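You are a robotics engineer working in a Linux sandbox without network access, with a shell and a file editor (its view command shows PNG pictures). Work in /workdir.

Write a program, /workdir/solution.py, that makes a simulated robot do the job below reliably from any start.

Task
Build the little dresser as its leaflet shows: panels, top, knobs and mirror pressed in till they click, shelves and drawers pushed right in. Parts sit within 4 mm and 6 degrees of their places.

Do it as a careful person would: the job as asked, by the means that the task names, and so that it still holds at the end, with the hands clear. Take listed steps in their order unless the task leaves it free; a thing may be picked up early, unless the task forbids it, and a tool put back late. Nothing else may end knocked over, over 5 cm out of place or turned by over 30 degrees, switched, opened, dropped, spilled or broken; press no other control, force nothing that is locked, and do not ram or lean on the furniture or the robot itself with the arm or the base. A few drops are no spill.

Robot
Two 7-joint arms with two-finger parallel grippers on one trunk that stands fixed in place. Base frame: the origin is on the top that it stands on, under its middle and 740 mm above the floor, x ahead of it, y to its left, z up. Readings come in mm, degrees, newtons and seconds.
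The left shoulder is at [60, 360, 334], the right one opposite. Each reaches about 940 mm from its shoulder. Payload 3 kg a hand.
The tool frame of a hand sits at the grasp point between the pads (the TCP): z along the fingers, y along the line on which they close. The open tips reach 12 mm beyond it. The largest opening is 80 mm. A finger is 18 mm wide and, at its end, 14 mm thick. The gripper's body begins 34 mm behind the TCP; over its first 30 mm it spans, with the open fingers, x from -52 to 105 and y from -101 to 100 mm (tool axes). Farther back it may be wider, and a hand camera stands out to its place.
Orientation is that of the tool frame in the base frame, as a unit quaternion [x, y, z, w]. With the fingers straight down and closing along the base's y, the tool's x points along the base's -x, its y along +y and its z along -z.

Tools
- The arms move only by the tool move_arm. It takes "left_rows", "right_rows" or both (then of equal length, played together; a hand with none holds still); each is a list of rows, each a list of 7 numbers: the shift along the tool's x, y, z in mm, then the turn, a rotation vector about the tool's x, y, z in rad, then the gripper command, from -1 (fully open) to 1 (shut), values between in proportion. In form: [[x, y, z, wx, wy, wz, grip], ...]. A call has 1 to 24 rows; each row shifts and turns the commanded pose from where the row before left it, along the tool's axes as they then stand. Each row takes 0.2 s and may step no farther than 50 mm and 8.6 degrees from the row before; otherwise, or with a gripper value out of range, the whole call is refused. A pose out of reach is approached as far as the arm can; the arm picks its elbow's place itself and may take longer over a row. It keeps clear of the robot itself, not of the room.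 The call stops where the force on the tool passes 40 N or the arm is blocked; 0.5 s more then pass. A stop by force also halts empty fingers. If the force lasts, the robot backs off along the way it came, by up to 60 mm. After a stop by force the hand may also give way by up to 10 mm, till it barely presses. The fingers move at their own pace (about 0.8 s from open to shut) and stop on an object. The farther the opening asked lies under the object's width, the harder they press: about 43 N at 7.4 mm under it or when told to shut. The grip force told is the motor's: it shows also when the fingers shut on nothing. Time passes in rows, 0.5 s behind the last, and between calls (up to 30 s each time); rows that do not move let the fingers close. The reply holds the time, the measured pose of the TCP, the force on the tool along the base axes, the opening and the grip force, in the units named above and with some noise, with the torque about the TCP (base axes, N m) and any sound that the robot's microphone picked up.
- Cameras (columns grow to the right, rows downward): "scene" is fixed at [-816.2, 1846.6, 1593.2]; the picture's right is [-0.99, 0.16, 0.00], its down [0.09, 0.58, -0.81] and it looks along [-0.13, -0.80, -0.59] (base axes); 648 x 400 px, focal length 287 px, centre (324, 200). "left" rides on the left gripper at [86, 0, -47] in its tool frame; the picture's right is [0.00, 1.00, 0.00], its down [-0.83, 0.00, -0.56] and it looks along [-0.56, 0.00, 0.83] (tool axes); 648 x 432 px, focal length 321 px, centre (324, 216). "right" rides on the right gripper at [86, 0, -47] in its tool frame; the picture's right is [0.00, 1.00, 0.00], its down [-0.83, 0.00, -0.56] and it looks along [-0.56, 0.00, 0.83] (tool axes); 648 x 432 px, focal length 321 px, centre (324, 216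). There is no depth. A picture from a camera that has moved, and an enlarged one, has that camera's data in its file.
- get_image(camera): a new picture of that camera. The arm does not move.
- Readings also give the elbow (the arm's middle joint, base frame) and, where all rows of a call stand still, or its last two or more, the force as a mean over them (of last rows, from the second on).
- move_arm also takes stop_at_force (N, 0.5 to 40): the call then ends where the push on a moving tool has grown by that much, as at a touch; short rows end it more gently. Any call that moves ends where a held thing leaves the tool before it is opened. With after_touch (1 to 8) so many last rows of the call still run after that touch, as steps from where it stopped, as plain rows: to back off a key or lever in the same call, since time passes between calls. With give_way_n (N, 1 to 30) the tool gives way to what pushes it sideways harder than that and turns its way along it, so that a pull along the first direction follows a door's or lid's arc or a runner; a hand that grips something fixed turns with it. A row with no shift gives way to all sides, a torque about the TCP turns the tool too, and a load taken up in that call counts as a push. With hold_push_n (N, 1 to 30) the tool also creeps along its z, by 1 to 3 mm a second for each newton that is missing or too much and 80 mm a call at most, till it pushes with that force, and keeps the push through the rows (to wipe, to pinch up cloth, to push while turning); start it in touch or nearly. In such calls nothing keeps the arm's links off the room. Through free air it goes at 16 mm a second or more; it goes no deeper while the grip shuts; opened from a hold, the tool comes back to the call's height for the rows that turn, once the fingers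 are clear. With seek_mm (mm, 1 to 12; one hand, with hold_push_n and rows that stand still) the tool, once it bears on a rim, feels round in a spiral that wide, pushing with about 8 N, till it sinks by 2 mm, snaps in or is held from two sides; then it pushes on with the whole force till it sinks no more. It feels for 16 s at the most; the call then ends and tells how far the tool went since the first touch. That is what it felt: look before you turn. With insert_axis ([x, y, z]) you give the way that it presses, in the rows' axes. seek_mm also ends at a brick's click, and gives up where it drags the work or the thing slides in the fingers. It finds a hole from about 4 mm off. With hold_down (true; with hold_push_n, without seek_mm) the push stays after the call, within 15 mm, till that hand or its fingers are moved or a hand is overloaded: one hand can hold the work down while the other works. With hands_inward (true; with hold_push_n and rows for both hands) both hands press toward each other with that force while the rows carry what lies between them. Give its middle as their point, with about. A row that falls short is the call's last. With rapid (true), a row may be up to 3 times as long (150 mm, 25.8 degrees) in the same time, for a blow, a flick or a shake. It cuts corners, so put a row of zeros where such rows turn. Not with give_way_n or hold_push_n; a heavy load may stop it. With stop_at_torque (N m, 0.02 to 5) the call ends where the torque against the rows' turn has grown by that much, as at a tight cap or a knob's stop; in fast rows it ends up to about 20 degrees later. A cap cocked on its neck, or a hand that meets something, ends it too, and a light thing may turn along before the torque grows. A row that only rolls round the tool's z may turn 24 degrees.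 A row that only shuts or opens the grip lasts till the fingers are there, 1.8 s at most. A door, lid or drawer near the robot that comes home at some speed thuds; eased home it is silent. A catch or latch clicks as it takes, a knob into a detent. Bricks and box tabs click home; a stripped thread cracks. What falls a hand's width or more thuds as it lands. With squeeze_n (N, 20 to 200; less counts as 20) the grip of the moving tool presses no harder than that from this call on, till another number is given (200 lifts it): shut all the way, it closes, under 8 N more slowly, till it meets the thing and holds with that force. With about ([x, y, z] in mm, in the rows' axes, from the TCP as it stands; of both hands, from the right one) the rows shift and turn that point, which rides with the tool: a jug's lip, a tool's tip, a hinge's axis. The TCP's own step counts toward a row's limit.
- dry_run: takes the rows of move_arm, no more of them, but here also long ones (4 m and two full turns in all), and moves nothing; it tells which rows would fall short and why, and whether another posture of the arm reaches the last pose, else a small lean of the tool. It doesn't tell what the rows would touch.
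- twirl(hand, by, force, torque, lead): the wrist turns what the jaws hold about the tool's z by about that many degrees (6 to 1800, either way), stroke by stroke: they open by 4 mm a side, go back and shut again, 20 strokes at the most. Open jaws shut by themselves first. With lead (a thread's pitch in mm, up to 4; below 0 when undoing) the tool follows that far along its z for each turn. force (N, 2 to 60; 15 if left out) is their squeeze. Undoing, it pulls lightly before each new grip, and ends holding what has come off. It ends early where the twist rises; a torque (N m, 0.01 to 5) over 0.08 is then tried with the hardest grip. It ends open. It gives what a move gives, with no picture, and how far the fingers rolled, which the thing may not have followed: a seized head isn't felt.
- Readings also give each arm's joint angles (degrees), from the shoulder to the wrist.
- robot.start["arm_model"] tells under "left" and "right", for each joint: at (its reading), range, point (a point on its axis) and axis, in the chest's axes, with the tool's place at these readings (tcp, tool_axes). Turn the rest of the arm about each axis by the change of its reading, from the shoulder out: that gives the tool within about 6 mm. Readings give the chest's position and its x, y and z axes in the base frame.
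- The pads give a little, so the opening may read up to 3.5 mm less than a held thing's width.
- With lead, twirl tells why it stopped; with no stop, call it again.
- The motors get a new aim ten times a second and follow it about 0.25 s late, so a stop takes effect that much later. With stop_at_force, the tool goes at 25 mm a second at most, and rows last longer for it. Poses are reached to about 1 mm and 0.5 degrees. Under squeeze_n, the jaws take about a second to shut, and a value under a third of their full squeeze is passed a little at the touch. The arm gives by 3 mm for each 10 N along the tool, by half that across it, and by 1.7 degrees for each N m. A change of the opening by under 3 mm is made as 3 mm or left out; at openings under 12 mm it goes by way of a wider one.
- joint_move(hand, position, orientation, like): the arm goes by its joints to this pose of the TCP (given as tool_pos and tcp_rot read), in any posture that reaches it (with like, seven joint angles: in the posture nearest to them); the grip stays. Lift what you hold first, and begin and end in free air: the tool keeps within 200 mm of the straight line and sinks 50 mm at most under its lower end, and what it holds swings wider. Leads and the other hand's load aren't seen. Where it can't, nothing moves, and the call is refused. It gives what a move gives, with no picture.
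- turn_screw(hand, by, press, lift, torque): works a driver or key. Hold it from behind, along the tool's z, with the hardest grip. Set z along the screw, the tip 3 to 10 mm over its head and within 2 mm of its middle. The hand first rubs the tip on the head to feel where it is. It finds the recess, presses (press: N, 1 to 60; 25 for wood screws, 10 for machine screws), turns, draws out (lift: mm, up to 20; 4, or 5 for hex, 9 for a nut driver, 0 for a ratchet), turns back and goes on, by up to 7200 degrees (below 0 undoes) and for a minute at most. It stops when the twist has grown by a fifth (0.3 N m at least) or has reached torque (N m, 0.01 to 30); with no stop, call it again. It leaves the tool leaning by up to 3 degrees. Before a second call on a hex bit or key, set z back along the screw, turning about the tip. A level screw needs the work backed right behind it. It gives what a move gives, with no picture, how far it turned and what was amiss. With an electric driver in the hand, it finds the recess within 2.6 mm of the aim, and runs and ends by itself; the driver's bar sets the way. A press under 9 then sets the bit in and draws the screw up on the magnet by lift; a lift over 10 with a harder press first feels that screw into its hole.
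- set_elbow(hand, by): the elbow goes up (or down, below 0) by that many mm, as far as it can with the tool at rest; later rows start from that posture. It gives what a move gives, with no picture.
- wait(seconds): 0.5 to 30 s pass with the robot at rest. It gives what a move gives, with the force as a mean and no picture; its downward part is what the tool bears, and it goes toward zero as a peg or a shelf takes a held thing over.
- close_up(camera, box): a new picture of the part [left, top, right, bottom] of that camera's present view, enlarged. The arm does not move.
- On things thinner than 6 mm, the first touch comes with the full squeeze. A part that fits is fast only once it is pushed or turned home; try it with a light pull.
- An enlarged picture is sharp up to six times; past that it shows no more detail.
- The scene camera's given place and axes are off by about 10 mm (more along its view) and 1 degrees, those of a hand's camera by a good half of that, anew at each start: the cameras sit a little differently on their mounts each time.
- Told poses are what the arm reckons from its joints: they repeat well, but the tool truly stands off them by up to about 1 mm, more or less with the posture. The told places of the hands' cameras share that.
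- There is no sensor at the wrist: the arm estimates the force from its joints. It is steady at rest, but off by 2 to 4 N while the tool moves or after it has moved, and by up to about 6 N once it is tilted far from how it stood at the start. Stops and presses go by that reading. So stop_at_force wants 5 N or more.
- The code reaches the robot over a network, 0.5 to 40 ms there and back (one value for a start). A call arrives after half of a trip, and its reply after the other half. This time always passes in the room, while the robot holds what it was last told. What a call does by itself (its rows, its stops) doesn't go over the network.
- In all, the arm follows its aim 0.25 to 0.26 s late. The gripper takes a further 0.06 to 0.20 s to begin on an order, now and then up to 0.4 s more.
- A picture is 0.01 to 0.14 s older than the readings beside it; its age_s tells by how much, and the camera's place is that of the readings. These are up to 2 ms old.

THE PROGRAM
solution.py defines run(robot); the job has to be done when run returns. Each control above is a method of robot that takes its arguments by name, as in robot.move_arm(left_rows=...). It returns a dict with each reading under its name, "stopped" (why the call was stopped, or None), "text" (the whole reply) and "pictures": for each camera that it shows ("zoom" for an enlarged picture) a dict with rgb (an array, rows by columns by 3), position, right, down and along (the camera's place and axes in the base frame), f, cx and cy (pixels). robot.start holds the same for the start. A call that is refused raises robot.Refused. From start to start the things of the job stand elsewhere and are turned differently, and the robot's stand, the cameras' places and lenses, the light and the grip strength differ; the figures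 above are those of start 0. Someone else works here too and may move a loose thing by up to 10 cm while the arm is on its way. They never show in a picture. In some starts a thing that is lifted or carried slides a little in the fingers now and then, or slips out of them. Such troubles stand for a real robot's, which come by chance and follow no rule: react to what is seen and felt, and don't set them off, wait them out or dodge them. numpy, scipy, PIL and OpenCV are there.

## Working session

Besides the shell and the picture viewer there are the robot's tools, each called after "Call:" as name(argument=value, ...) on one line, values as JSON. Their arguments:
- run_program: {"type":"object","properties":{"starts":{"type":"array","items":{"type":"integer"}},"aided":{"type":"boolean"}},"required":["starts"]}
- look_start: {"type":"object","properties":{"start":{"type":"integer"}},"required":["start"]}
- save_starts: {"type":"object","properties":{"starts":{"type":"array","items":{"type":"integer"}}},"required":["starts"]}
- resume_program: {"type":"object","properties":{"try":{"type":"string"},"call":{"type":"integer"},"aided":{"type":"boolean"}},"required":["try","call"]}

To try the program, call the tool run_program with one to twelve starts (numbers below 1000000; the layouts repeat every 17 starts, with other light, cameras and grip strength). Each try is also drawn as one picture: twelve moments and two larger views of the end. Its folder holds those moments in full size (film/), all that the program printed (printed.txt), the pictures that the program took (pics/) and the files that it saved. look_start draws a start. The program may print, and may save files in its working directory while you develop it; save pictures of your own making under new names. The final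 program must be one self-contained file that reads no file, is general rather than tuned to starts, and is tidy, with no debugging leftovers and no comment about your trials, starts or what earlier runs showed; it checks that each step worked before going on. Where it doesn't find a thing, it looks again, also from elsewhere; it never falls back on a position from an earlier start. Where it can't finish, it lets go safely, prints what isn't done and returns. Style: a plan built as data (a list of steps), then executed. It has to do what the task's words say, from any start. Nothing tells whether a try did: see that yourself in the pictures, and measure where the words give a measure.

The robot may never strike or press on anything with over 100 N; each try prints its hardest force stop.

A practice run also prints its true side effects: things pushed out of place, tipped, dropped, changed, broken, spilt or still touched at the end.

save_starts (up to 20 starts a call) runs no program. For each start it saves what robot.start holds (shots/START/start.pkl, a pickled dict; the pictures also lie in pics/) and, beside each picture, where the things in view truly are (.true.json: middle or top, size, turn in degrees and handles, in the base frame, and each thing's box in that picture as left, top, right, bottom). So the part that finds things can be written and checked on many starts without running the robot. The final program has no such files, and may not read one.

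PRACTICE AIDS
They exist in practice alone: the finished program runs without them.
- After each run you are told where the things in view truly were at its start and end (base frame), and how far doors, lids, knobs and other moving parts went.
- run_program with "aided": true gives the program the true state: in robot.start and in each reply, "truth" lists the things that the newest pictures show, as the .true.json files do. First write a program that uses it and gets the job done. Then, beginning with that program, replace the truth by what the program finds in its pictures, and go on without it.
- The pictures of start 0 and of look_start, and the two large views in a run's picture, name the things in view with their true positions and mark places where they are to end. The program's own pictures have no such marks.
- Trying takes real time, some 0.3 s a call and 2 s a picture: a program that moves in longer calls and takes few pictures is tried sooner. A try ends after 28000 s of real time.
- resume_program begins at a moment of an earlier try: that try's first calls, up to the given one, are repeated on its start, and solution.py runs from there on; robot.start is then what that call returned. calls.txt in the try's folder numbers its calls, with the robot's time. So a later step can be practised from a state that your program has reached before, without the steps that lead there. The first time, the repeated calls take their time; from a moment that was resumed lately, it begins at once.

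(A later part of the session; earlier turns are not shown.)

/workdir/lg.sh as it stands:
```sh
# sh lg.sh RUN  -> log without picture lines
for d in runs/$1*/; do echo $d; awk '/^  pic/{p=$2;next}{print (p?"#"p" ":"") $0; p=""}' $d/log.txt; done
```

Call:
run_program(starts=[8])

```text
start 8: the program ran to its end; ended at 215 s after 214 calls; force stops 0; side effects: dr top is still touched; picture: runs/025_start8/film.png
truly, at the start (base frame, mm): dresser plinth middle [373.0, 94.0, 9.0], turned 28.0 degrees; slide-in shelf middle [465.0, 300.0, 49.0], turned 15.0 degrees; slide-in shelf middle [476.0, 261.0, 49.0], turned 15.0 degrees; little drawer middle [436.0, -121.0, 19.0], turned 177.0 degrees; little drawer middle [229.0, -240.0, 19.0], turned -157.0 degrees; back panel middle [434.0, 419.0, 80.0], turned 15.0 degrees; side panel middle [444.0, 380.0, 80.0], turned -75.0 degrees; side panel middle [455.0, 340.0, 80.0], turned -75.0 degrees; dresser top middle [262.0, 284.0, 14.0], turned -21.0 degrees; drawer knob middle [475.0, -296.0, 8.0], turned 109.0 degrees; round mirror middle [486.0, 221.0, 57.0], turned 15.0 degrees; dresser leaflet middle [628.0, -66.0, 133.0], turned -89.0 degrees; panel block middle [460.0, 320.0, 10.0], turned -75.0 degrees; knob block middle [430.0, -230.0, 9.0], turned -90.0 degrees; dish divider middle [265.0, 495.0, 35.0], turned -180.0 degrees; dish divider middle [265.0, 535.0, 35.0], turned -180.0 degrees
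truly, at the end (base frame, mm): dresser plinth middle [373.0, 94.0, 9.0], turned 29.0 degrees; slide-in shelf middle [465.0, 300.0, 49.0], turned 15.0 degrees; slide-in shelf middle [476.0, 261.0, 49.0], turned 15.0 degrees; little drawer middle [264.0, -89.0, 19.0], turned 149.0 degrees; little drawer middle [436.0, -121.0, 19.0], turned 177.0 degrees; little drawer middle [229.0, -240.0, 19.0], turned -157.0 degrees; back panel middle [352.0, 133.0, 79.0], turned 29.0 degrees; side panel middle [426.0, 120.0, 79.0], turned -151.0 degrees; side panel middle [323.0, 63.0, 79.0], turned -151.0 degrees; dresser top middle [374.0, 94.0, 249.0], turned 28.0 degrees; drawer knob middle [382.0, -291.0, 8.0], turned -75.0 degrees; round mirror middle [486.0, 221.0, 57.0], turned 15.0 degrees; panel block middle [460.0, 320.0, 10.0], turned -75.0 degrees; dresser leaflet middle [628.0, -66.0, 133.0], turned -89.0 degrees; knob block middle [430.0, -230.0, 9.0], turned -90.0 degrees
TROUBLE 4 the plinth is not where it was
```

```bash
cd /workdir && sh lg.sh 025
```

```text
runs/025_start8/
== 0 find the kit
#17 knob? [475.3 -294.5 8.0] [] 0.54
#18 knob? [384.8 -293.5 8.0] [] 0.61
#19 knob? [405.5 -192.5 8.0] [] 0.54
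#22 done 0 clock 87.00 cpu 10.12
== 1 press the back panel in
carry back left 5.00 [0.0 0.0 116.0 -0.0 -165.0 -0.0] False
#23 measure panel block 0.71 [-0.2 -0.5 -0.2 -0.1 -0.1 -0.0] [0.1 0.1 0.1]
in block 0.74 [-0.1 -0.1 -0.1 -0.1 0.0 -0.0]
grip back left 4.70 [-0.6 0.5 0.4 -0.2 0.1 -0.1]
#24 measure plinth 0.93 [0.3 -0.0 0.1 -0.0 -0.0 -0.1] [0.1 0.1 0.1]
#25 in hand back 0.79 [-0.6 -0.1 0.7 -0.1 0.0 0.1]
#26 in hand back 0.76 [-0.1 -0.1 0.2 -0.0 0.1 0.0]
measure plinth 0.84 [0.1 0.0 0.2 -0.0 -0.0 0.0] [0.1 0.1 0.1]
entered True 3.58 [0.2 0.8 0.2]
  press 7.68 1.00 []
  press 6.38 0.70 []
  press 5.88 2.80 []
  press 5.68 6.40 []
  press 5.58 9.80 []
  press 5.48 15.00 []
  press 5.38 17.70 []
  press 4.28 19.40 ['heard: snap']
in -1.63 ['heard: snap']
done 1 clock 122.30 cpu 1.32
== 2 press the left side in
carry side left 4.18 [0.0 0.0 116.0 0.0 180.0 0.0] False
#27 measure panel block 0.76 [0.7 0.4 0.1 -0.0 0.0 0.0] [0.1 0.0 0.0]
in block 0.80 [0.1 0.0 -0.1 0.0 -0.0 0.1]
grip side left 4.70 [-0.5 -0.3 -0.2 0.0 -0.2 0.4]
#28 measure plinth 0.74 [-0.4 -0.3 -0.1 0.1 -0.0 0.1] [0.1 0.1 0.1]
#29 in hand side 0.74 [0.5 -0.2 -0.6 -0.1 -0.0 0.1]
#30 in hand side 0.77 [0.3 -0.1 -0.2 0.2 -0.1 -0.0]
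measure plinth 0.71 [-0.1 -0.1 0.4 0.0 0.0 0.1] [0.1 0.1 0.1]
entered True 1.99 [-0.3 -0.1 0.6]
  press 7.29 3.10 []
  press 7.19 8.60 []
  press 7.19 11.00 []
  press 7.09 15.30 []
  press 6.19 17.10 ['heard: snap']
in 0.29 ['heard: snap']
done 2 clock 155.30 cpu 1.69
== 3 press the right side in
carry side left 3.80 [0.0 0.0 116.0 0.0 180.0 0.0] False
#31 measure panel block 0.80 [-0.3 -0.1 0.1 0.0 -0.0 -0.0] [0.1 0.1 0.0]
in block 0.77 [-0.2 0.2 -0.1 0.1 0.1 0.0]
grip side left 4.70 [-0.6 0.4 -0.0 -0.3 -0.0 -0.1]
#32 measure plinth 0.69 [0.3 0.4 -0.3 -0.1 -0.0 -0.1] [0.1 0.1 0.1]
#33 in hand side 0.68 [0.7 -0.1 -0.9 0.0 -0.2 0.0]
#34 in hand side 0.71 [0.1 -0.1 0.0 0.1 0.2 0.1]
measure plinth 0.63 [-0.3 0.0 -0.2 -0.1 0.1 0.1] [0.1 0.1 0.1]
entered True 2.55 [-0.5 0.2 0.4]
  press 7.85 2.20 []
  press 7.65 6.50 []
  press 7.65 8.90 []
  press 7.65 13.20 []
  press 6.35 13.80 ['heard: snap']
in 0.44 ['heard: snap']
done 3 clock 185.90 cpu 0.80
== 4 press the top on
carry top right 7.99 [0.0 24.0 28.0 119.3 -119.3 15.7] False
#35 measure top 0.89 [-1.3 1.0 -0.0 -0.0 -0.0 -0.5] [0.1 0.0 0.1]
grip top right 46.00 [-0.2 -0.5 0.6 -0.1 0.1 0.3]
#36 measure plinth 0.00 [0.0 0.0 0.0 0.0 0.0 0.0] [3.0 3.0 1.8]
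TROUBLE the plinth is not where it was
```

```bash
cd /workdir && wc -l src/*.py && cat mk.sh && cat cfg.json && cat e1.py x0.py
```

```text
  147 src/edge.py
  277 src/hand.py
   80 src/head.py
  443 src/job.py
  186 src/kin.py
  133 src/kit.py
   99 src/see.py
  197 src/stock.py
 1562 total
cat src/head.py src/kit.py src/kin.py src/edge.py src/see.py src/hand.py src/stock.py $(ls src/job.py 2>/dev/null) x0.py e1.py > solution.py; python3 -c "import ast;ast.parse(open(\"solution.py\").read())"
{"last":6}
import os,json,traceback
def run(robot):
    cfg=json.load(open('/workdir/cfg.json')); b=Builder(robot); first=0
    if robot.start['clock']>1: first=cfg['step']; restore(b,cfg['state'])
    try:
        for k,step in list(enumerate(PLAN))[first:cfg.get('last',99)+1]:
            t=time.process_time(); log('==',k,step.words); step.action(b); dump(b,f'state{k+1}.pkl'); log('done',k,'clock',b.reading['clock'],'cpu',time.process_time()-t)
    except Trouble as e: log('TROUBLE',e); print('TROUBLE',k,e)
    except Exception: print(traceback.format_exc()[-900:])
    open('log.txt','w').write('\n'.join(LOG))
# ---- experiment helpers
import pickle,time
np.set_printoptions(precision=2,suppress=True,linewidth=200)
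def st(h,tag=''):
    l=h.cell.reading
    extra=[x for x in l['text'].split('\n') if not any(x.startswith(p) for p in('left','right','chest','head','clock','stops so'))]
    print(tag,l['clock'],h.T[:3,3],'F',h.read('ft_force'),'M',h.read('moment'),'w',h.width,[e[:60] for e in extra])
def keep(v,tag): pickle.dump({k:x for k,x in v.__dict__.items() if k not in('tone','blinds')}|{'blinds':[(s.boxes,T) for s,T in v.blinds]},open(tag+'.pkl','wb')); return v
CAMERA=pose((86,0,-47),np.array([[0,1,0],[-0.8265,0,-0.563],[-0.563,0,0.8265]]).T)
def watch(h,target,dist,az,el):
    a,e=np.radians([az,el]); al=np.array([np.cos(a)*np.cos(e),np.sin(a)*np.cos(e),-np.sin(e)]); rt=np.array([np.sin(a),-np.cos(a),0])
    o=[]
    for roll in (0,90,180,270):
        T=pose(np.array(target)-dist*al,np.array([rt,np.cross(al,rt),al]).T)@turn('z',roll)@inv(CAMERA); T[:3,:3]=Rot.from_matrix(T[:3,:3]).as_matrix()
        if h.fits([T,T],h.opening,margin=20)>0: o+=[(c+(roll>0),q,T) for c,q in h.postures([T],beside=h.other.q)[:1]]
    if not o: print('cannot watch'); return False
    c,q,T=min(o,key=lambda x:x[0]); h.enter([T],[(c,q)],beside=1); return True
_call=Cell.call
def _c(s,control,**kw):
    try: return _call(s,control,**kw)
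    except s.robot.Refused as e:
        print('REFUSED',control,str(e)[:200],{k:np.round(v,2).tolist() if k!='hand' else v for k,v in kw.items() if 'rows' not in k},[np.round(np.degrees(h.q)).tolist() for h in s.hands]); raise
Cell.call=_c
def fmt(x):
    if isinstance(x,(float,np.floating)): return f'{x:.2f}'
    if isinstance(x,np.ndarray): return '['+' '.join(f'{v:.1f}' for v in x.ravel())+']'
    return str(x)
LOG=[]
def log(*a): LOG.append(' '.join(map(fmt,a)))
NPIC=[0]; _look=Hand.look
def _l(s,*a,**k):
    v=_look(s,*a,**k); NPIC[0]+=1; v.model=[(t.name,t.T) for t in s.room.things[2:]]; keep(v,f'v{NPIC[0]:03d}'); log('  pic',NPIC[0]); return v
Hand.look=_l
def dump(b,f):
    ts=b.room.things; ix=lambda p:None if p is None else p.name if isinstance(p,Hand) else ts.index(p)
    pickle.dump(dict(things=[(t.name,t.local,ix(t.parent),t.fitted) for t in ts],clutter=b.room.clutter.astype(np.float16),hands=[(h.mount,h.tint,h.camera,h.opening,h.aim) for h in b.hands],clock=b.reading['clock'],reading={k:v for k,v in b.reading.items() if k not in('pictures','truth')}),open(f,'wb'))
def restore(b,f):
    d=pickle.load(open(f,'rb')); b.room.clutter=d['clutter'].astype(float)
    for n,T,p,fi in d['things'][2:]: b.add(n,T).fitted=fi
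    for t,(n,T,p,fi) in zip(b.room.things,d['things']): t.parent=None if p is None else b.room.things[p] if isinstance(p,int) else b.hands[p=='right']
    b.dresser=b.all('plinth')[0]
    for h,x in zip(b.hands,d['hands']): h.mount,h.tint,h.camera,h.opening,h.aim=x
    return d
```

```bash
cd /workdir && cat src/job.py
```

```text
# ---------------------------------------------------------------- how the parts are held

# T: the tool in the part's frame. short: how far from home the fingers have to let go of the part.
Grip = namedtuple("Grip", "T width opening cost short")
# entry: how far the part goes into its seat. clear: the height over the seat from which it is brought in.
Kind = namedtuple("Kind", "grips entry clear turns clicks")
# seat: the pose in the dresser, for a place in it. check: what else has to hold there.
Spot = namedtuple("Spot", "T seat cost check", defaults=(None, 0.0, lambda: True))
Option = namedtuple("Option", "cost hand grip postures spot")


def pinches(at, closing, leans, width, opening, cost=0.0, short=0.0):
    """Grips from the part's +z, either way round. They close along its y turned by closing, and lean about that line."""
    return [Grip(shift(*at) @ turn("z", closing) @ turn("y", lean) @ DOWN @ turn("z", flip), width, opening, cost + abs(lean) / 15, short)
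            for lean in leans for flip in (0, 180)]


LEANS = (0, -15, 15, -30, 30)
BOSS_GRIPS = [grip._replace(cost=grip.cost + 0.7 * (grip.T[1, 0] < 0)) for grip in pinches((0, 24, 28), 90, LEANS + (-40, 40), 46, 62)]
DRAWER_GRIPS = [grip for x in (0, -25, 25) for grip in pinches((x, 18.5, 5), 0, [0], 37, 52, abs(x) / 10, 10.5)]
DRAWER_GRIPS += [grip for x in (-50, 50) for z, lean in ((-34, 45), (-44, 45), (-40, 38), (-32, 52), (-45, 90), (-45, 75))
                 for grip in pinches((x, 28 if lean < 60 else 24, z), 90, [lean], 3, 18, -lean / 15 + abs(lean - 45) / 15, 99)]
KNOB_GRIPS = [grip for closing in (0, 90, 45, 135) for grip in pinches((0, 0, 15), closing, [0], 16, 28)]
KNOB_GRIPS += [grip for lean, z in ((45, 14.3), (52, 14), (60, 13.3)) for grip in pinches((0, 8.2, z), 90, [lean], 16, 26, -2, 2)]
KNOB_GRIPS += pinches((0, 6.5, 6), 90, [90], 16, 26, -6, 99)
KNOB_GRIPS += [Grip(shift(x, 6.5, 3) @ turn("x", 90) @ turn("z", flip), 22, 32, 1.5, 99) for x in (0, -5, 5) for flip in (0, 180)]
KINDS = {
    "plinth": Kind([grip._replace(T=shift(z=140) @ grip.T) for grip in BOSS_GRIPS], 0, 0, (0,), False),
    "back": Kind(pinches((0, 0, 116), 0, LEANS, 5, 18), 9, 70, (0, 180), True),
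    "side": Kind(pinches((0, 0, 116), 0, LEANS, 5, 18), 9, 150, (0, 180), True),
    "top": Kind(BOSS_GRIPS, 8, 95, (0,), True),
    "shelf": Kind(pinches((0, 0, 82), 0, LEANS, 4, 16), 88, 150, (0, 180), False),
    "drawer": Kind(DRAWER_GRIPS, 84, 150, (0,), False),
    "knob": Kind(KNOB_GRIPS, 8, 70, range(0, 360, 30), True),
    "mirror": Kind(pinches((0, 0, 72), 0, LEANS, 6, 18), 12, 80, (0, 180), True)}


def tipped(angle):
    """The dresser tipped over the lower edge of its back."""
    return shift(y=54) @ turn("x", -angle) @ shift(y=-54)


def tipping(start, end):
    """The dresser's poses while it is tipped from one angle to another, as a function of the first."""
    return lambda T: [T @ inv(tipped(start)) @ tipped(a) for a in np.linspace(start, end, 13)[1:]]


def lifting(height):
    return lambda T: [shift(z=height) @ T]


class Planner(Scout):
    """Chooses hands, grips and places."""

    @contextmanager
    def supposing(self, part, T, parent=None):
        was = part.local, part.parent
        part.put(T, parent)
        try:
            yield
        finally:
            part.local, part.parent = was

    def load(self, part, grip):
        return [(shape, inv(grip.T) @ T) for shape, T in self.room.riders(part)]

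    def lift(self, part):
        return lifting(70 if part.root is part else 155)

    def pick_way(self, part, grip, motion):
        """Tool poses: for the last look, at the grip, and on with the part."""
        return [part.T @ grip.T @ shift(z=-90)] + [T @ grip.T for T in [part.T] + motion(part.T)]

    def lead(self, part, spot, height):
        """The part's pose at a height over its spot. A side keeps off the back panel till it is nearly down."""
        T = spot.T if spot.seat is None else self.dresser.T @ spot.seat
        return shift(*(-6 * (part.name == "side" and height > 12) * self.dresser.T[:3, 1])) @ shift(z=height) @ T

    def place_way(self, part, grip, spot):
        """Tool poses: over the spot, where the fingers let go, and away."""
        heights = (70, 0) if spot.seat is None else (KINDS[part.name].clear, grip.short)
        way = [self.lead(part, spot, height) @ grip.T for height in heights]
        return way + [way[-1] @ shift(z=-70)]

    def pickup(self, hand, part, grip, motion, lets_go=False):
        """The option of taking a part with this hand and grip, if there is one."""
        way = self.pick_way(part, grip, motion)
        way += [way[-1] @ shift(z=-70)] * lets_go
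        if min(T[2, 3] + 20 for T in way) < 0 or way[0][2, 2] > -0.2:
            return None
        spare = hand.fits(way[:2], grip.opening, [part.root])
        spare = spare > 0 and min(spare, hand.fits(way[1:], grip.opening, [part.root], skip=[part]))
        postures = spare > 0 and hand.postures(way, self.load(part, grip), [part] * lets_go)
        return Option(grip.cost + postures[0][0] + 1 / (spare + 1), hand, grip, postures, None) if postures else None

    def placing(self, pick, part, spot):
        """The option pick, continued to a spot, if that can be done."""
        way, load = self.place_way(part, pick.grip, spot), self.load(part, pick.grip)
        if way[0][2, 2] > -0.2 or (spot.seat is not None and pick.grip.short > 50):
            return None
        near = [] if spot.seat is None else [self.dresser]
        spare = pick.hand.fits(way[:2], pick.grip.opening, near, load, [part])
        spare = spare > 0 and min(spare, pick.hand.fits(way[1:], pick.grip.opening, near, skip=[part]))
        postures = spare > 0 and pick.hand.postures(way, load, [part])
        return pick._replace(cost=pick.cost + postures[0][0] + spot.cost + 1 / (spare + 1), spot=spot) if postures else None

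    def transfer(self, part, spots, enough=99):
        """The best option of getting a part to one of the spots in one grip."""
        if part.parent in self.hands:
            picks = {0: Option(0, part.parent, self.grips[part.parent]._replace(T=inv(part.local)), None, None)}
            pairs = [(picks[0].grip, part.parent)]
        else:
            picks, pairs = {}, list(itertools.product(sorted(KINDS[part.name].grips, key=lambda grip: grip.cost), self.hands))
        found = []
        for spot in spots:
            options = []
            for k, (grip, hand) in enumerate(pairs):
                if grip.cost + spot.cost + 3.5 > min((option.cost for option in found + options), default=np.inf):
                    break
                if k not in picks:
                    picks[k] = self.pickup(hand, part, grip, self.lift(part))
                options += filter(None, [picks[k] and self.placing(picks[k], part, spot)])
            if options and spot.check():
                found.append(min(options, key=lambda option: option.cost))
            if len(found) >= enough or (len(picks) == len(pairs) and not any(picks.values())):
                break
        return min(found, key=lambda option: option.cost, default=None)

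    def seats(self, name, seat):
        return [Spot(None, seat @ turn("z", a)) for a in KINDS[name].turns]

    def free_spots(self, part, rest, outline, rating, check, most):
        """Spots where a part may be set down as rest has it, with bare table under the points outline; the best rated first."""
        places = np.array([(x, y, a) for x in range(60, 620, 20) for y in range(-560, 960, 20) for a in range(0, 360, 15)], float)
        costs, ground = rating(places[:, :2], np.radians(places[:, 2])), self.room.ground([part, *self.hands])
        places, costs = places[costs < 12], costs[costs < 12]
        c, s = np.cos(np.radians(places[:, 2])), np.sin(np.radians(places[:, 2]))
        spare = np.full(len(places), 45.0)
        for u, v in outline:
            kept = spare > 7
            spare[kept] = np.minimum(spare[kept], ground(np.c_[places[:, 0] + c * u - s * v, places[:, 1] + s * u + c * v, 0 * c][kept]))
        costs = np.where(spare > 7, costs + 25 / spare.clip(1), np.inf)
        for _ in range(most):
            k = costs.argmin()
            if not np.isfinite(costs[k]):
                return
            T = shift(*places[k, :2]) @ turn("z", places[k, 2]) @ rest
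            yield Spot(T, None, costs[k], lambda T=T: self.holds_with(part, T, check))
            costs[(np.linalg.norm(places[:, :2] - places[k, :2], axis=1) < 50) & (np.abs((places[:, 2] - places[k, 2] + 180) % 360 - 180) < 25)] = np.inf

    def holds_with(self, part, T, check):
        with self.supposing(part, T):
            return bool(check())

    def stages(self, part, rest, check):
        """Spots where a part can be set down to be gripped anew."""
        def rating(places, yaws):
            handy = np.min([((np.linalg.norm(places - hand.arm.points[0, :2], axis=1) - 520) / 130) ** 2 for hand in self.hands], 0)
            return handy + np.linalg.norm(places - part.T[:2, 3], axis=1) / 300 + np.linalg.norm(places - self.dresser.T[:2, 3], axis=1) / 400
        outline = apply(rest, self.room.whole(part).skin(25))[:, :2]
        return self.free_spots(part, rest, np.unique(outline.round(-1), axis=0), rating, check, 80)

    def tip_option(self, start, end):
        options = [self.pickup(hand, self.dresser, grip, tipping(start, end), True)
                   for hand in self.hands for grip in KINDS["plinth"].grips if grip.T[1, 2] > 0.4]
        return min(filter(None, options), key=lambda option: option.cost, default=None)

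    def sites(self):
        """Spots where the dresser can be laid on its back, with all its seats in reach."""
        def rating(places, yaws):
            heading = np.c_[-np.sin(yaws), np.cos(yaws)]
            rays = [places + 138 * heading - hand.arm.points[0, :2] for hand in self.hands]
            return np.min([((np.linalg.norm(ray, axis=1) - 520) / 130) ** 2 + (2 * (unit(ray) * heading).sum(1)) ** 2 for ray in rays], 0) \
                + np.linalg.norm(places - self.dresser.T[:2, 3], axis=1) / 300
        outline = list(itertools.product(np.linspace(-68, 68, 6), np.linspace(-66, 235, 14)))
        return self.free_spots(self.dresser, HERE, outline, rating, self.workable, 80)

    def workable(self):
        """Whether the dresser can be laid down where it stands, and be filled there."""
        arc = [self.dresser.T @ tipped(a) for a in (0, 30, 60, 90)]
        if self.room.gap(placed(arc, skin_balls(self.room.riders(self.dresser), 20)), self.room.bodies([self.dresser]), lift=50).min() < 6:
            return False
        if not self.tip_option(0, 90):
            return False
        with self.supposing(self.dresser, arc[-1]):
            return all(self.reachable(step.part, step.seat) for step in PLAN if step.part in ("shelf", "drawer", "knob"))

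    def reachable(self, name, seat):
        """Whether some hand can put a part of this kind into a seat, even one that it had to take lying down."""
        part = next(part for part in self.all(name) if not part.fitted)
        if name == "shelf":
            return self.transfer(part, self.seats(name, seat), 1)
        grips = [grip for grip in KINDS[name].grips if 0 < grip.short < 50]
        return any(self.placing(Option(0, hand, grip, None, None), part, spot) for grip in grips for spot in self.seats(name, seat) for hand in self.hands)


# ---------------------------------------------------------------- building

class Builder(Planner):
    """Carries the steps out."""

    def __init__(self, robot):
        super().__init__(robot)
        self.grips = {}

    # -- taking and setting down

    def take(self, option, part, motion):
        """Looks at a part once more, grips it and moves it as motion says."""
        hand, grip = option.hand, option.grip
        hand.open(grip.opening)
        hand.enter(self.pick_way(part, grip, motion), option.postures)
        view = hand.look(self.room.corners(part), 20)
        self.measure(part.root, [view])
        if part.root is not part:
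            fit = Fit(part.shape, part.T, [view], (0.7, 0.4, 0.3, 0.4, 0.3, 0.3), self.around(part))
            log("in block", fit.score, fit.offset * fit.spread)
        T = part.T if part.root is part else fit.T
        hand.glide(T @ grip.T @ shift(z=-28))
        hand.settle(T @ grip.T @ shift(z=-28))
        hand.glide(hand.aim @ shift(z=28), step=5, stop_at_force=10)
        hand.open(0)
        log("grip", part.name, hand.name, hand.width, untwist(inv(T @ grip.T) @ hand.T))
        if not -4 < hand.width - grip.width < 2.5 or hand.width < 1.2:
            self.let_go(hand, grip.opening)
            raise Missing(part.root)
        off = untwist(inv(T @ grip.T) @ hand.T) * (1, 0, 1, 0, 1, 0)
        part.local, part.parent, self.grips[hand] = inv(grip.T @ twist(off)), hand, grip
        hand.glide(*[P @ inv(part.local) for P in motion(T)], step=40 if len(motion(T)) == 1 else 8)
        self.check_hold(hand)

    def check_hold(self, hand):
        part = hand.held
        if hand.width < max(1.2, self.grips[hand].width - 5):
            part.put(part.T)
            raise Missing(part)

    def regard(self, hand, part, views):
        """Corrects how a part lies in the fingers."""
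        self.check_hold(hand)
        for doubt in (1.5, 7):
            fit = Fit(self.room.whole(part), part.T, views, (doubt, 0.3, doubt, 0.4, doubt, 0.4), self.around(part), inv(part.local))
            log("in hand", part.name, fit.score, fit.offset * fit.spread)
            if fit.score > 0.45:
                return part.put(fit.T, hand)

    def let_go(self, hand, opening):
        hand.aim = hand.T
        hand.open(opening)
        hand.glide(hand.aim @ shift(z=-25), step=10)
        hand.glide(hand.aim @ shift(z=-45))

    def set_down(self, hand, part, spot):
        self.regard(hand, part, [hand.look(self.room.corners(part))])
        hand.glide(shift(z=15) @ spot.T @ inv(part.local))
        hand.settle(shift(z=15) @ spot.T @ inv(part.local), part.local)
        hand.move(shift(z=-15.5) @ hand.aim, step=3, stop_at_force=10)
        self.check_hold(hand)
        log("set down", untwist(inv(spot.T) @ part.T))
        if part.T[2, 3] - spot.T[2, 3] > 3:
            raise Trouble(f"the {part.name} does not come down on the table")
        part.put(shift(*(part.T - spot.T)[:2, 3]) @ spot.T)
        self.let_go(hand, self.grips[hand].opening)

    # -- fitting

    def press(self, hand, most, deepest):
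        """Down in small steps till it clicks, bears with most newtons, or the TCP is at deepest. Tells whether it clicked."""
        heard = len(self.sounds)
        while hand.read("ft_force")[2] - self.tare < most and hand.T[2, 3] > deepest and hand.T[2, 3] - hand.aim[2, 3] < 16:
            hand.move(shift(z=-1.5) @ hand.aim)
            log("  press", hand.T[2, 3] - deepest, hand.read("ft_force")[2] - self.tare, self.sounds[heard:])
            if self.clicked(heard):
                break
        hand.move(hand.T)
        return self.clicked(heard)

    def clicked(self, since):
        return any("snap" in sound for sound in self.sounds[since:])

    def insert(self, hand, part, spot):
        """Lines a part up with its seat by sight, feels it in, and presses it home or as far as the fingers can go."""
        kind, grip, dresser = KINDS[part.name], self.grips[hand], self.dresser
        tool = lambda height: self.lead(part, spot, height) @ inv(part.local)
        height = lambda: (part.T - self.lead(part, spot, 0))[2, 3]
        far = hand.look(self.room.corners(dresser))
        self.measure(dresser, [far])
        self.regard(hand, part, [hand.look(self.room.corners(part), 20)])
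        for attempt in range(4):
            hand.glide(tool(kind.entry + 22))
            near = hand.look(np.vstack([self.room.corners(part), apply(self.lead(part, spot, 0), part.shape.boxes.reshape(-1, 3))]), 25)
            self.regard(hand, part, [near])
            self.measure(dresser, [near] if attempt else [far, near], 1.5)
            hand.glide(tool(max(kind.entry + 3.1, 12.1 * (part.name == "side"))), step=10)
            hand.glide(tool(kind.entry + 2.5), step=3)
            hand.settle(tool(kind.entry + 2.5), part.local @ shift(z=-min(kind.entry, 12) * (part.name != "shelf") - 77 * (part.name == "drawer")))
            self.tare, heard = hand.read("ft_force")[2], len(self.sounds)
            descend = lambda to, step, force: hand.move(shift(z=to - height()) @ hand.aim, step=step, stop_at_force=force)
            free = descend(max(kind.entry - 6, grip.short), 2, 8)
            log("entered", free, height(), hand.read("ft_force"))
            if height() > kind.entry - 3 and attempt:
                hand.move(hand.aim, hand.aim, hold_push_n=10, seek_mm=4, insert_axis=(-hand.aim[2, :3]).tolist())
                hand.aim = hand.T
                log("seek", height(), self.reading["stopped"])
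            if height() < kind.entry - 3:
                break
            hand.glide(shift(z=10) @ hand.aim, step=5)
        else:
            raise Trouble(f"the {part.name} does not find its seat")
        for force in (8, 16):
            if height() > grip.short + 4 and descend(grip.short + 3, 5, force):
                break
        if grip.short:
            descend(grip.short, 2, 10)
        elif not self.clicked(heard):
            self.press(hand, 36 if kind.clicks else 9, hand.T[2, 3] - height() - 6)
        log("in", height(), self.sounds[heard:])
        if height() > grip.short + 4:
            hand.glide(tool(kind.entry + 22), step=8)
            raise Trouble(f"the {part.name} jams")
        part.put(self.lead(part, spot, 0), dresser)
        part.fitted = not grip.short and (self.clicked(heard) or not kind.clicks)
        self.let_go(hand, grip.opening)

    def push_home(self, part):
        """Presses a part that is in its seat with the closed fingertips."""
        kind = KINDS[part.name]
        head = {"drawer": (0, 18.5, 0), "top": (0, 0, 12)}.get(part.name, (0, 0, part.shape.boxes[:, 1, 2].max()))
        grips = [grip for closing in (0, 90) for grip in pinches(np.add(head, (0, 0, 14)), closing, [0], 0, 0)]
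        options = [self.pickup(hand, part, grip, lambda T: []) for hand in self.hands for grip in grips]
        option = min(filter(None, options), key=lambda option: option.cost, default=None)
        if not option:
            raise Trouble(f"no hand gets at the {part.name}")
        hand = option.hand
        hand.open(0)
        hand.enter(self.pick_way(part, option.grip, lambda T: []), option.postures)
        self.measure(self.dresser, [hand.look(self.room.corners(self.dresser))])
        home = part.T @ option.grip.T @ shift(z=2)
        hand.glide(shift(z=20) @ home)
        self.tare, heard = hand.read("ft_force")[2], len(self.sounds)
        hand.move(home, step=3, stop_at_force=8)
        if not self.clicked(heard):
            self.press(hand, 36 if kind.clicks else 6, home[2, 3] - 5)
        above = (hand.T - home)[2, 3]
        log("pushed", above, self.sounds[heard:])
        part.fitted = abs(above) < 2 and (self.clicked(heard) or not kind.clicks)
        hand.glide(shift(z=70) @ hand.aim)
        if not part.fitted:
            raise Trouble(f"the {part.name} is not home")

    def carry(self, option, part):
        hand = option.hand
        log("carry", part.name, hand.name, option.cost, untwist(option.grip.T), option.spot.seat is None and untwist(option.spot.T))
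        if hand.held is not part:
            self.take(option, part, self.lift(part))
        for _ in range(3):
            way = self.place_way(part, option.grip._replace(T=inv(part.local)), option.spot)
            postures = hand.postures(way, self.room.riders(hand))
            if postures:
                break
        hand.enter(way, postures)
        self.check_hold(hand)
        if option.spot.seat is None:
            self.set_down(hand, part, option.spot)
        else:
            self.insert(hand, part, option.spot)

    def bring(self, part, spots, enough=99):
        """Gets a part to one of the spots, a function that lists them; if need be by way of a place on the table."""
        option = self.transfer(part, spots(), enough)
        if not option and part.name in RESTS:
            rest = RESTS[part.name] if part.name != "drawer" or part.T[2, 2] < 0.7 else STANDING_DRAWER
            stage = self.transfer(part, self.stages(part, rest, lambda: self.transfer(part, itertools.islice(spots(), 25), 1)), 1)
            if stage:
                self.carry(stage, part)
                option = self.transfer(part, spots(), enough)
        if not option:
            raise Trouble(f"no grip gets the {part.name} to its place")
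        self.carry(option, part)

    # -- the steps

    def fit(self, name, seat):
        seats = lambda: self.seats(name, seat)
        loose = [part for part in self.all(name) if not part.fitted]
        part = next((part for part in loose if part.parent is self.dresser or part.parent in self.hands or self.stands(part)), None)
        part = part or self.handiest(loose)
        if part.parent is not self.dresser:
            if name == "drawer" and not self.stands(part):
                self.bring(part, lambda: self.stages(part, STANDING_DRAWER, lambda: self.transfer(part, seats(), 1)), 2)
            self.bring(part, seats)
        if not part.fitted:
            self.push_home(part)

    def stands(self, part):
        return part.name == "drawer" and part.T[2, 2] > 0.9 and (part.parent is None or self.grips[part.parent].short < 50)

    def handiest(self, parts):
        """Of like parts, the one that is easiest to take in a grip that leads on."""
        def cost(part):
            grips = [grip for grip in KINDS[part.name].grips if grip.T[1, 2] > -0.85]
            options = filter(None, (self.pickup(hand, part, grip, self.lift(part)) for grip in grips for hand in self.hands))
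            return min((option.cost for option in itertools.islice(options, 2)), default=np.inf)
        return min(parts, key=cost) if len(parts) > 1 else parts[0]

    def make_room(self):
        if self.dresser.parent or not self.workable():
            self.bring(self.dresser, self.sites, 2)

    def tip(self, start, end):
        option = self.tip_option(start, end)
        if not option:
            raise Trouble("no hand can tip the dresser")
        goal = tipping(start, end)(self.dresser.T)[-1]
        self.take(option, self.dresser, tipping(start, end))
        self.dresser.put(level(self.dresser.T @ inv(tipped(end))) @ tipped(end))
        log("tipped", untwist(inv(goal) @ self.dresser.T), option.hand.read("ft_force"))
        self.let_go(option.hand, option.grip.opening)
        self.measure(self.dresser, [option.hand.look(self.room.corners(self.dresser))])


RESTS = {"plinth": HERE, "top": HERE, "drawer": LYING_DRAWER, "knob": LYING_KNOB}
Step = namedtuple("Step", "words action part seat", defaults=(None, None))
FLOORS = (18, 60.7, 102.7)


def fitting(words, part, seat):
    return Step(words, lambda builder: builder.fit(part, seat), part, seat)


PLAN = [Step("find the kit", Builder.survey),
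        fitting("press the back panel in", "back", shift(0, 44, 18)),
        *[fitting(f"press the {which} side in", "side", shift(x, -3, 18) @ turn("z", 90)) for which, x in (("left", -59), ("right", 59))],
        fitting("press the top on", "top", shift(z=140)),
        Step("stand the dresser where there is room", Builder.make_room),
        Step("lay it on its back", lambda builder: builder.tip(0, 90)),
        *[fitting(f"slide shelf {k + 1} in", "shelf", shift(0, 41, z) @ turn("x", 90)) for k, z in enumerate((58.9, 100.9))],
        *[fitting(f"push drawer {k + 1} in", "drawer", shift(0, -52, z + 0.5) @ turn("x", 90)) for k, z in enumerate(FLOORS)],
        *[fitting(f"press knob {k + 1} in", "knob", shift(0, -52, z + 18.8) @ turn("x", 90)) for k, z in enumerate(FLOORS)],
        Step("stand the dresser up", lambda builder: builder.tip(90, 0)),
        fitting("press the mirror in", "mirror", shift(0, 24, 168))]
```

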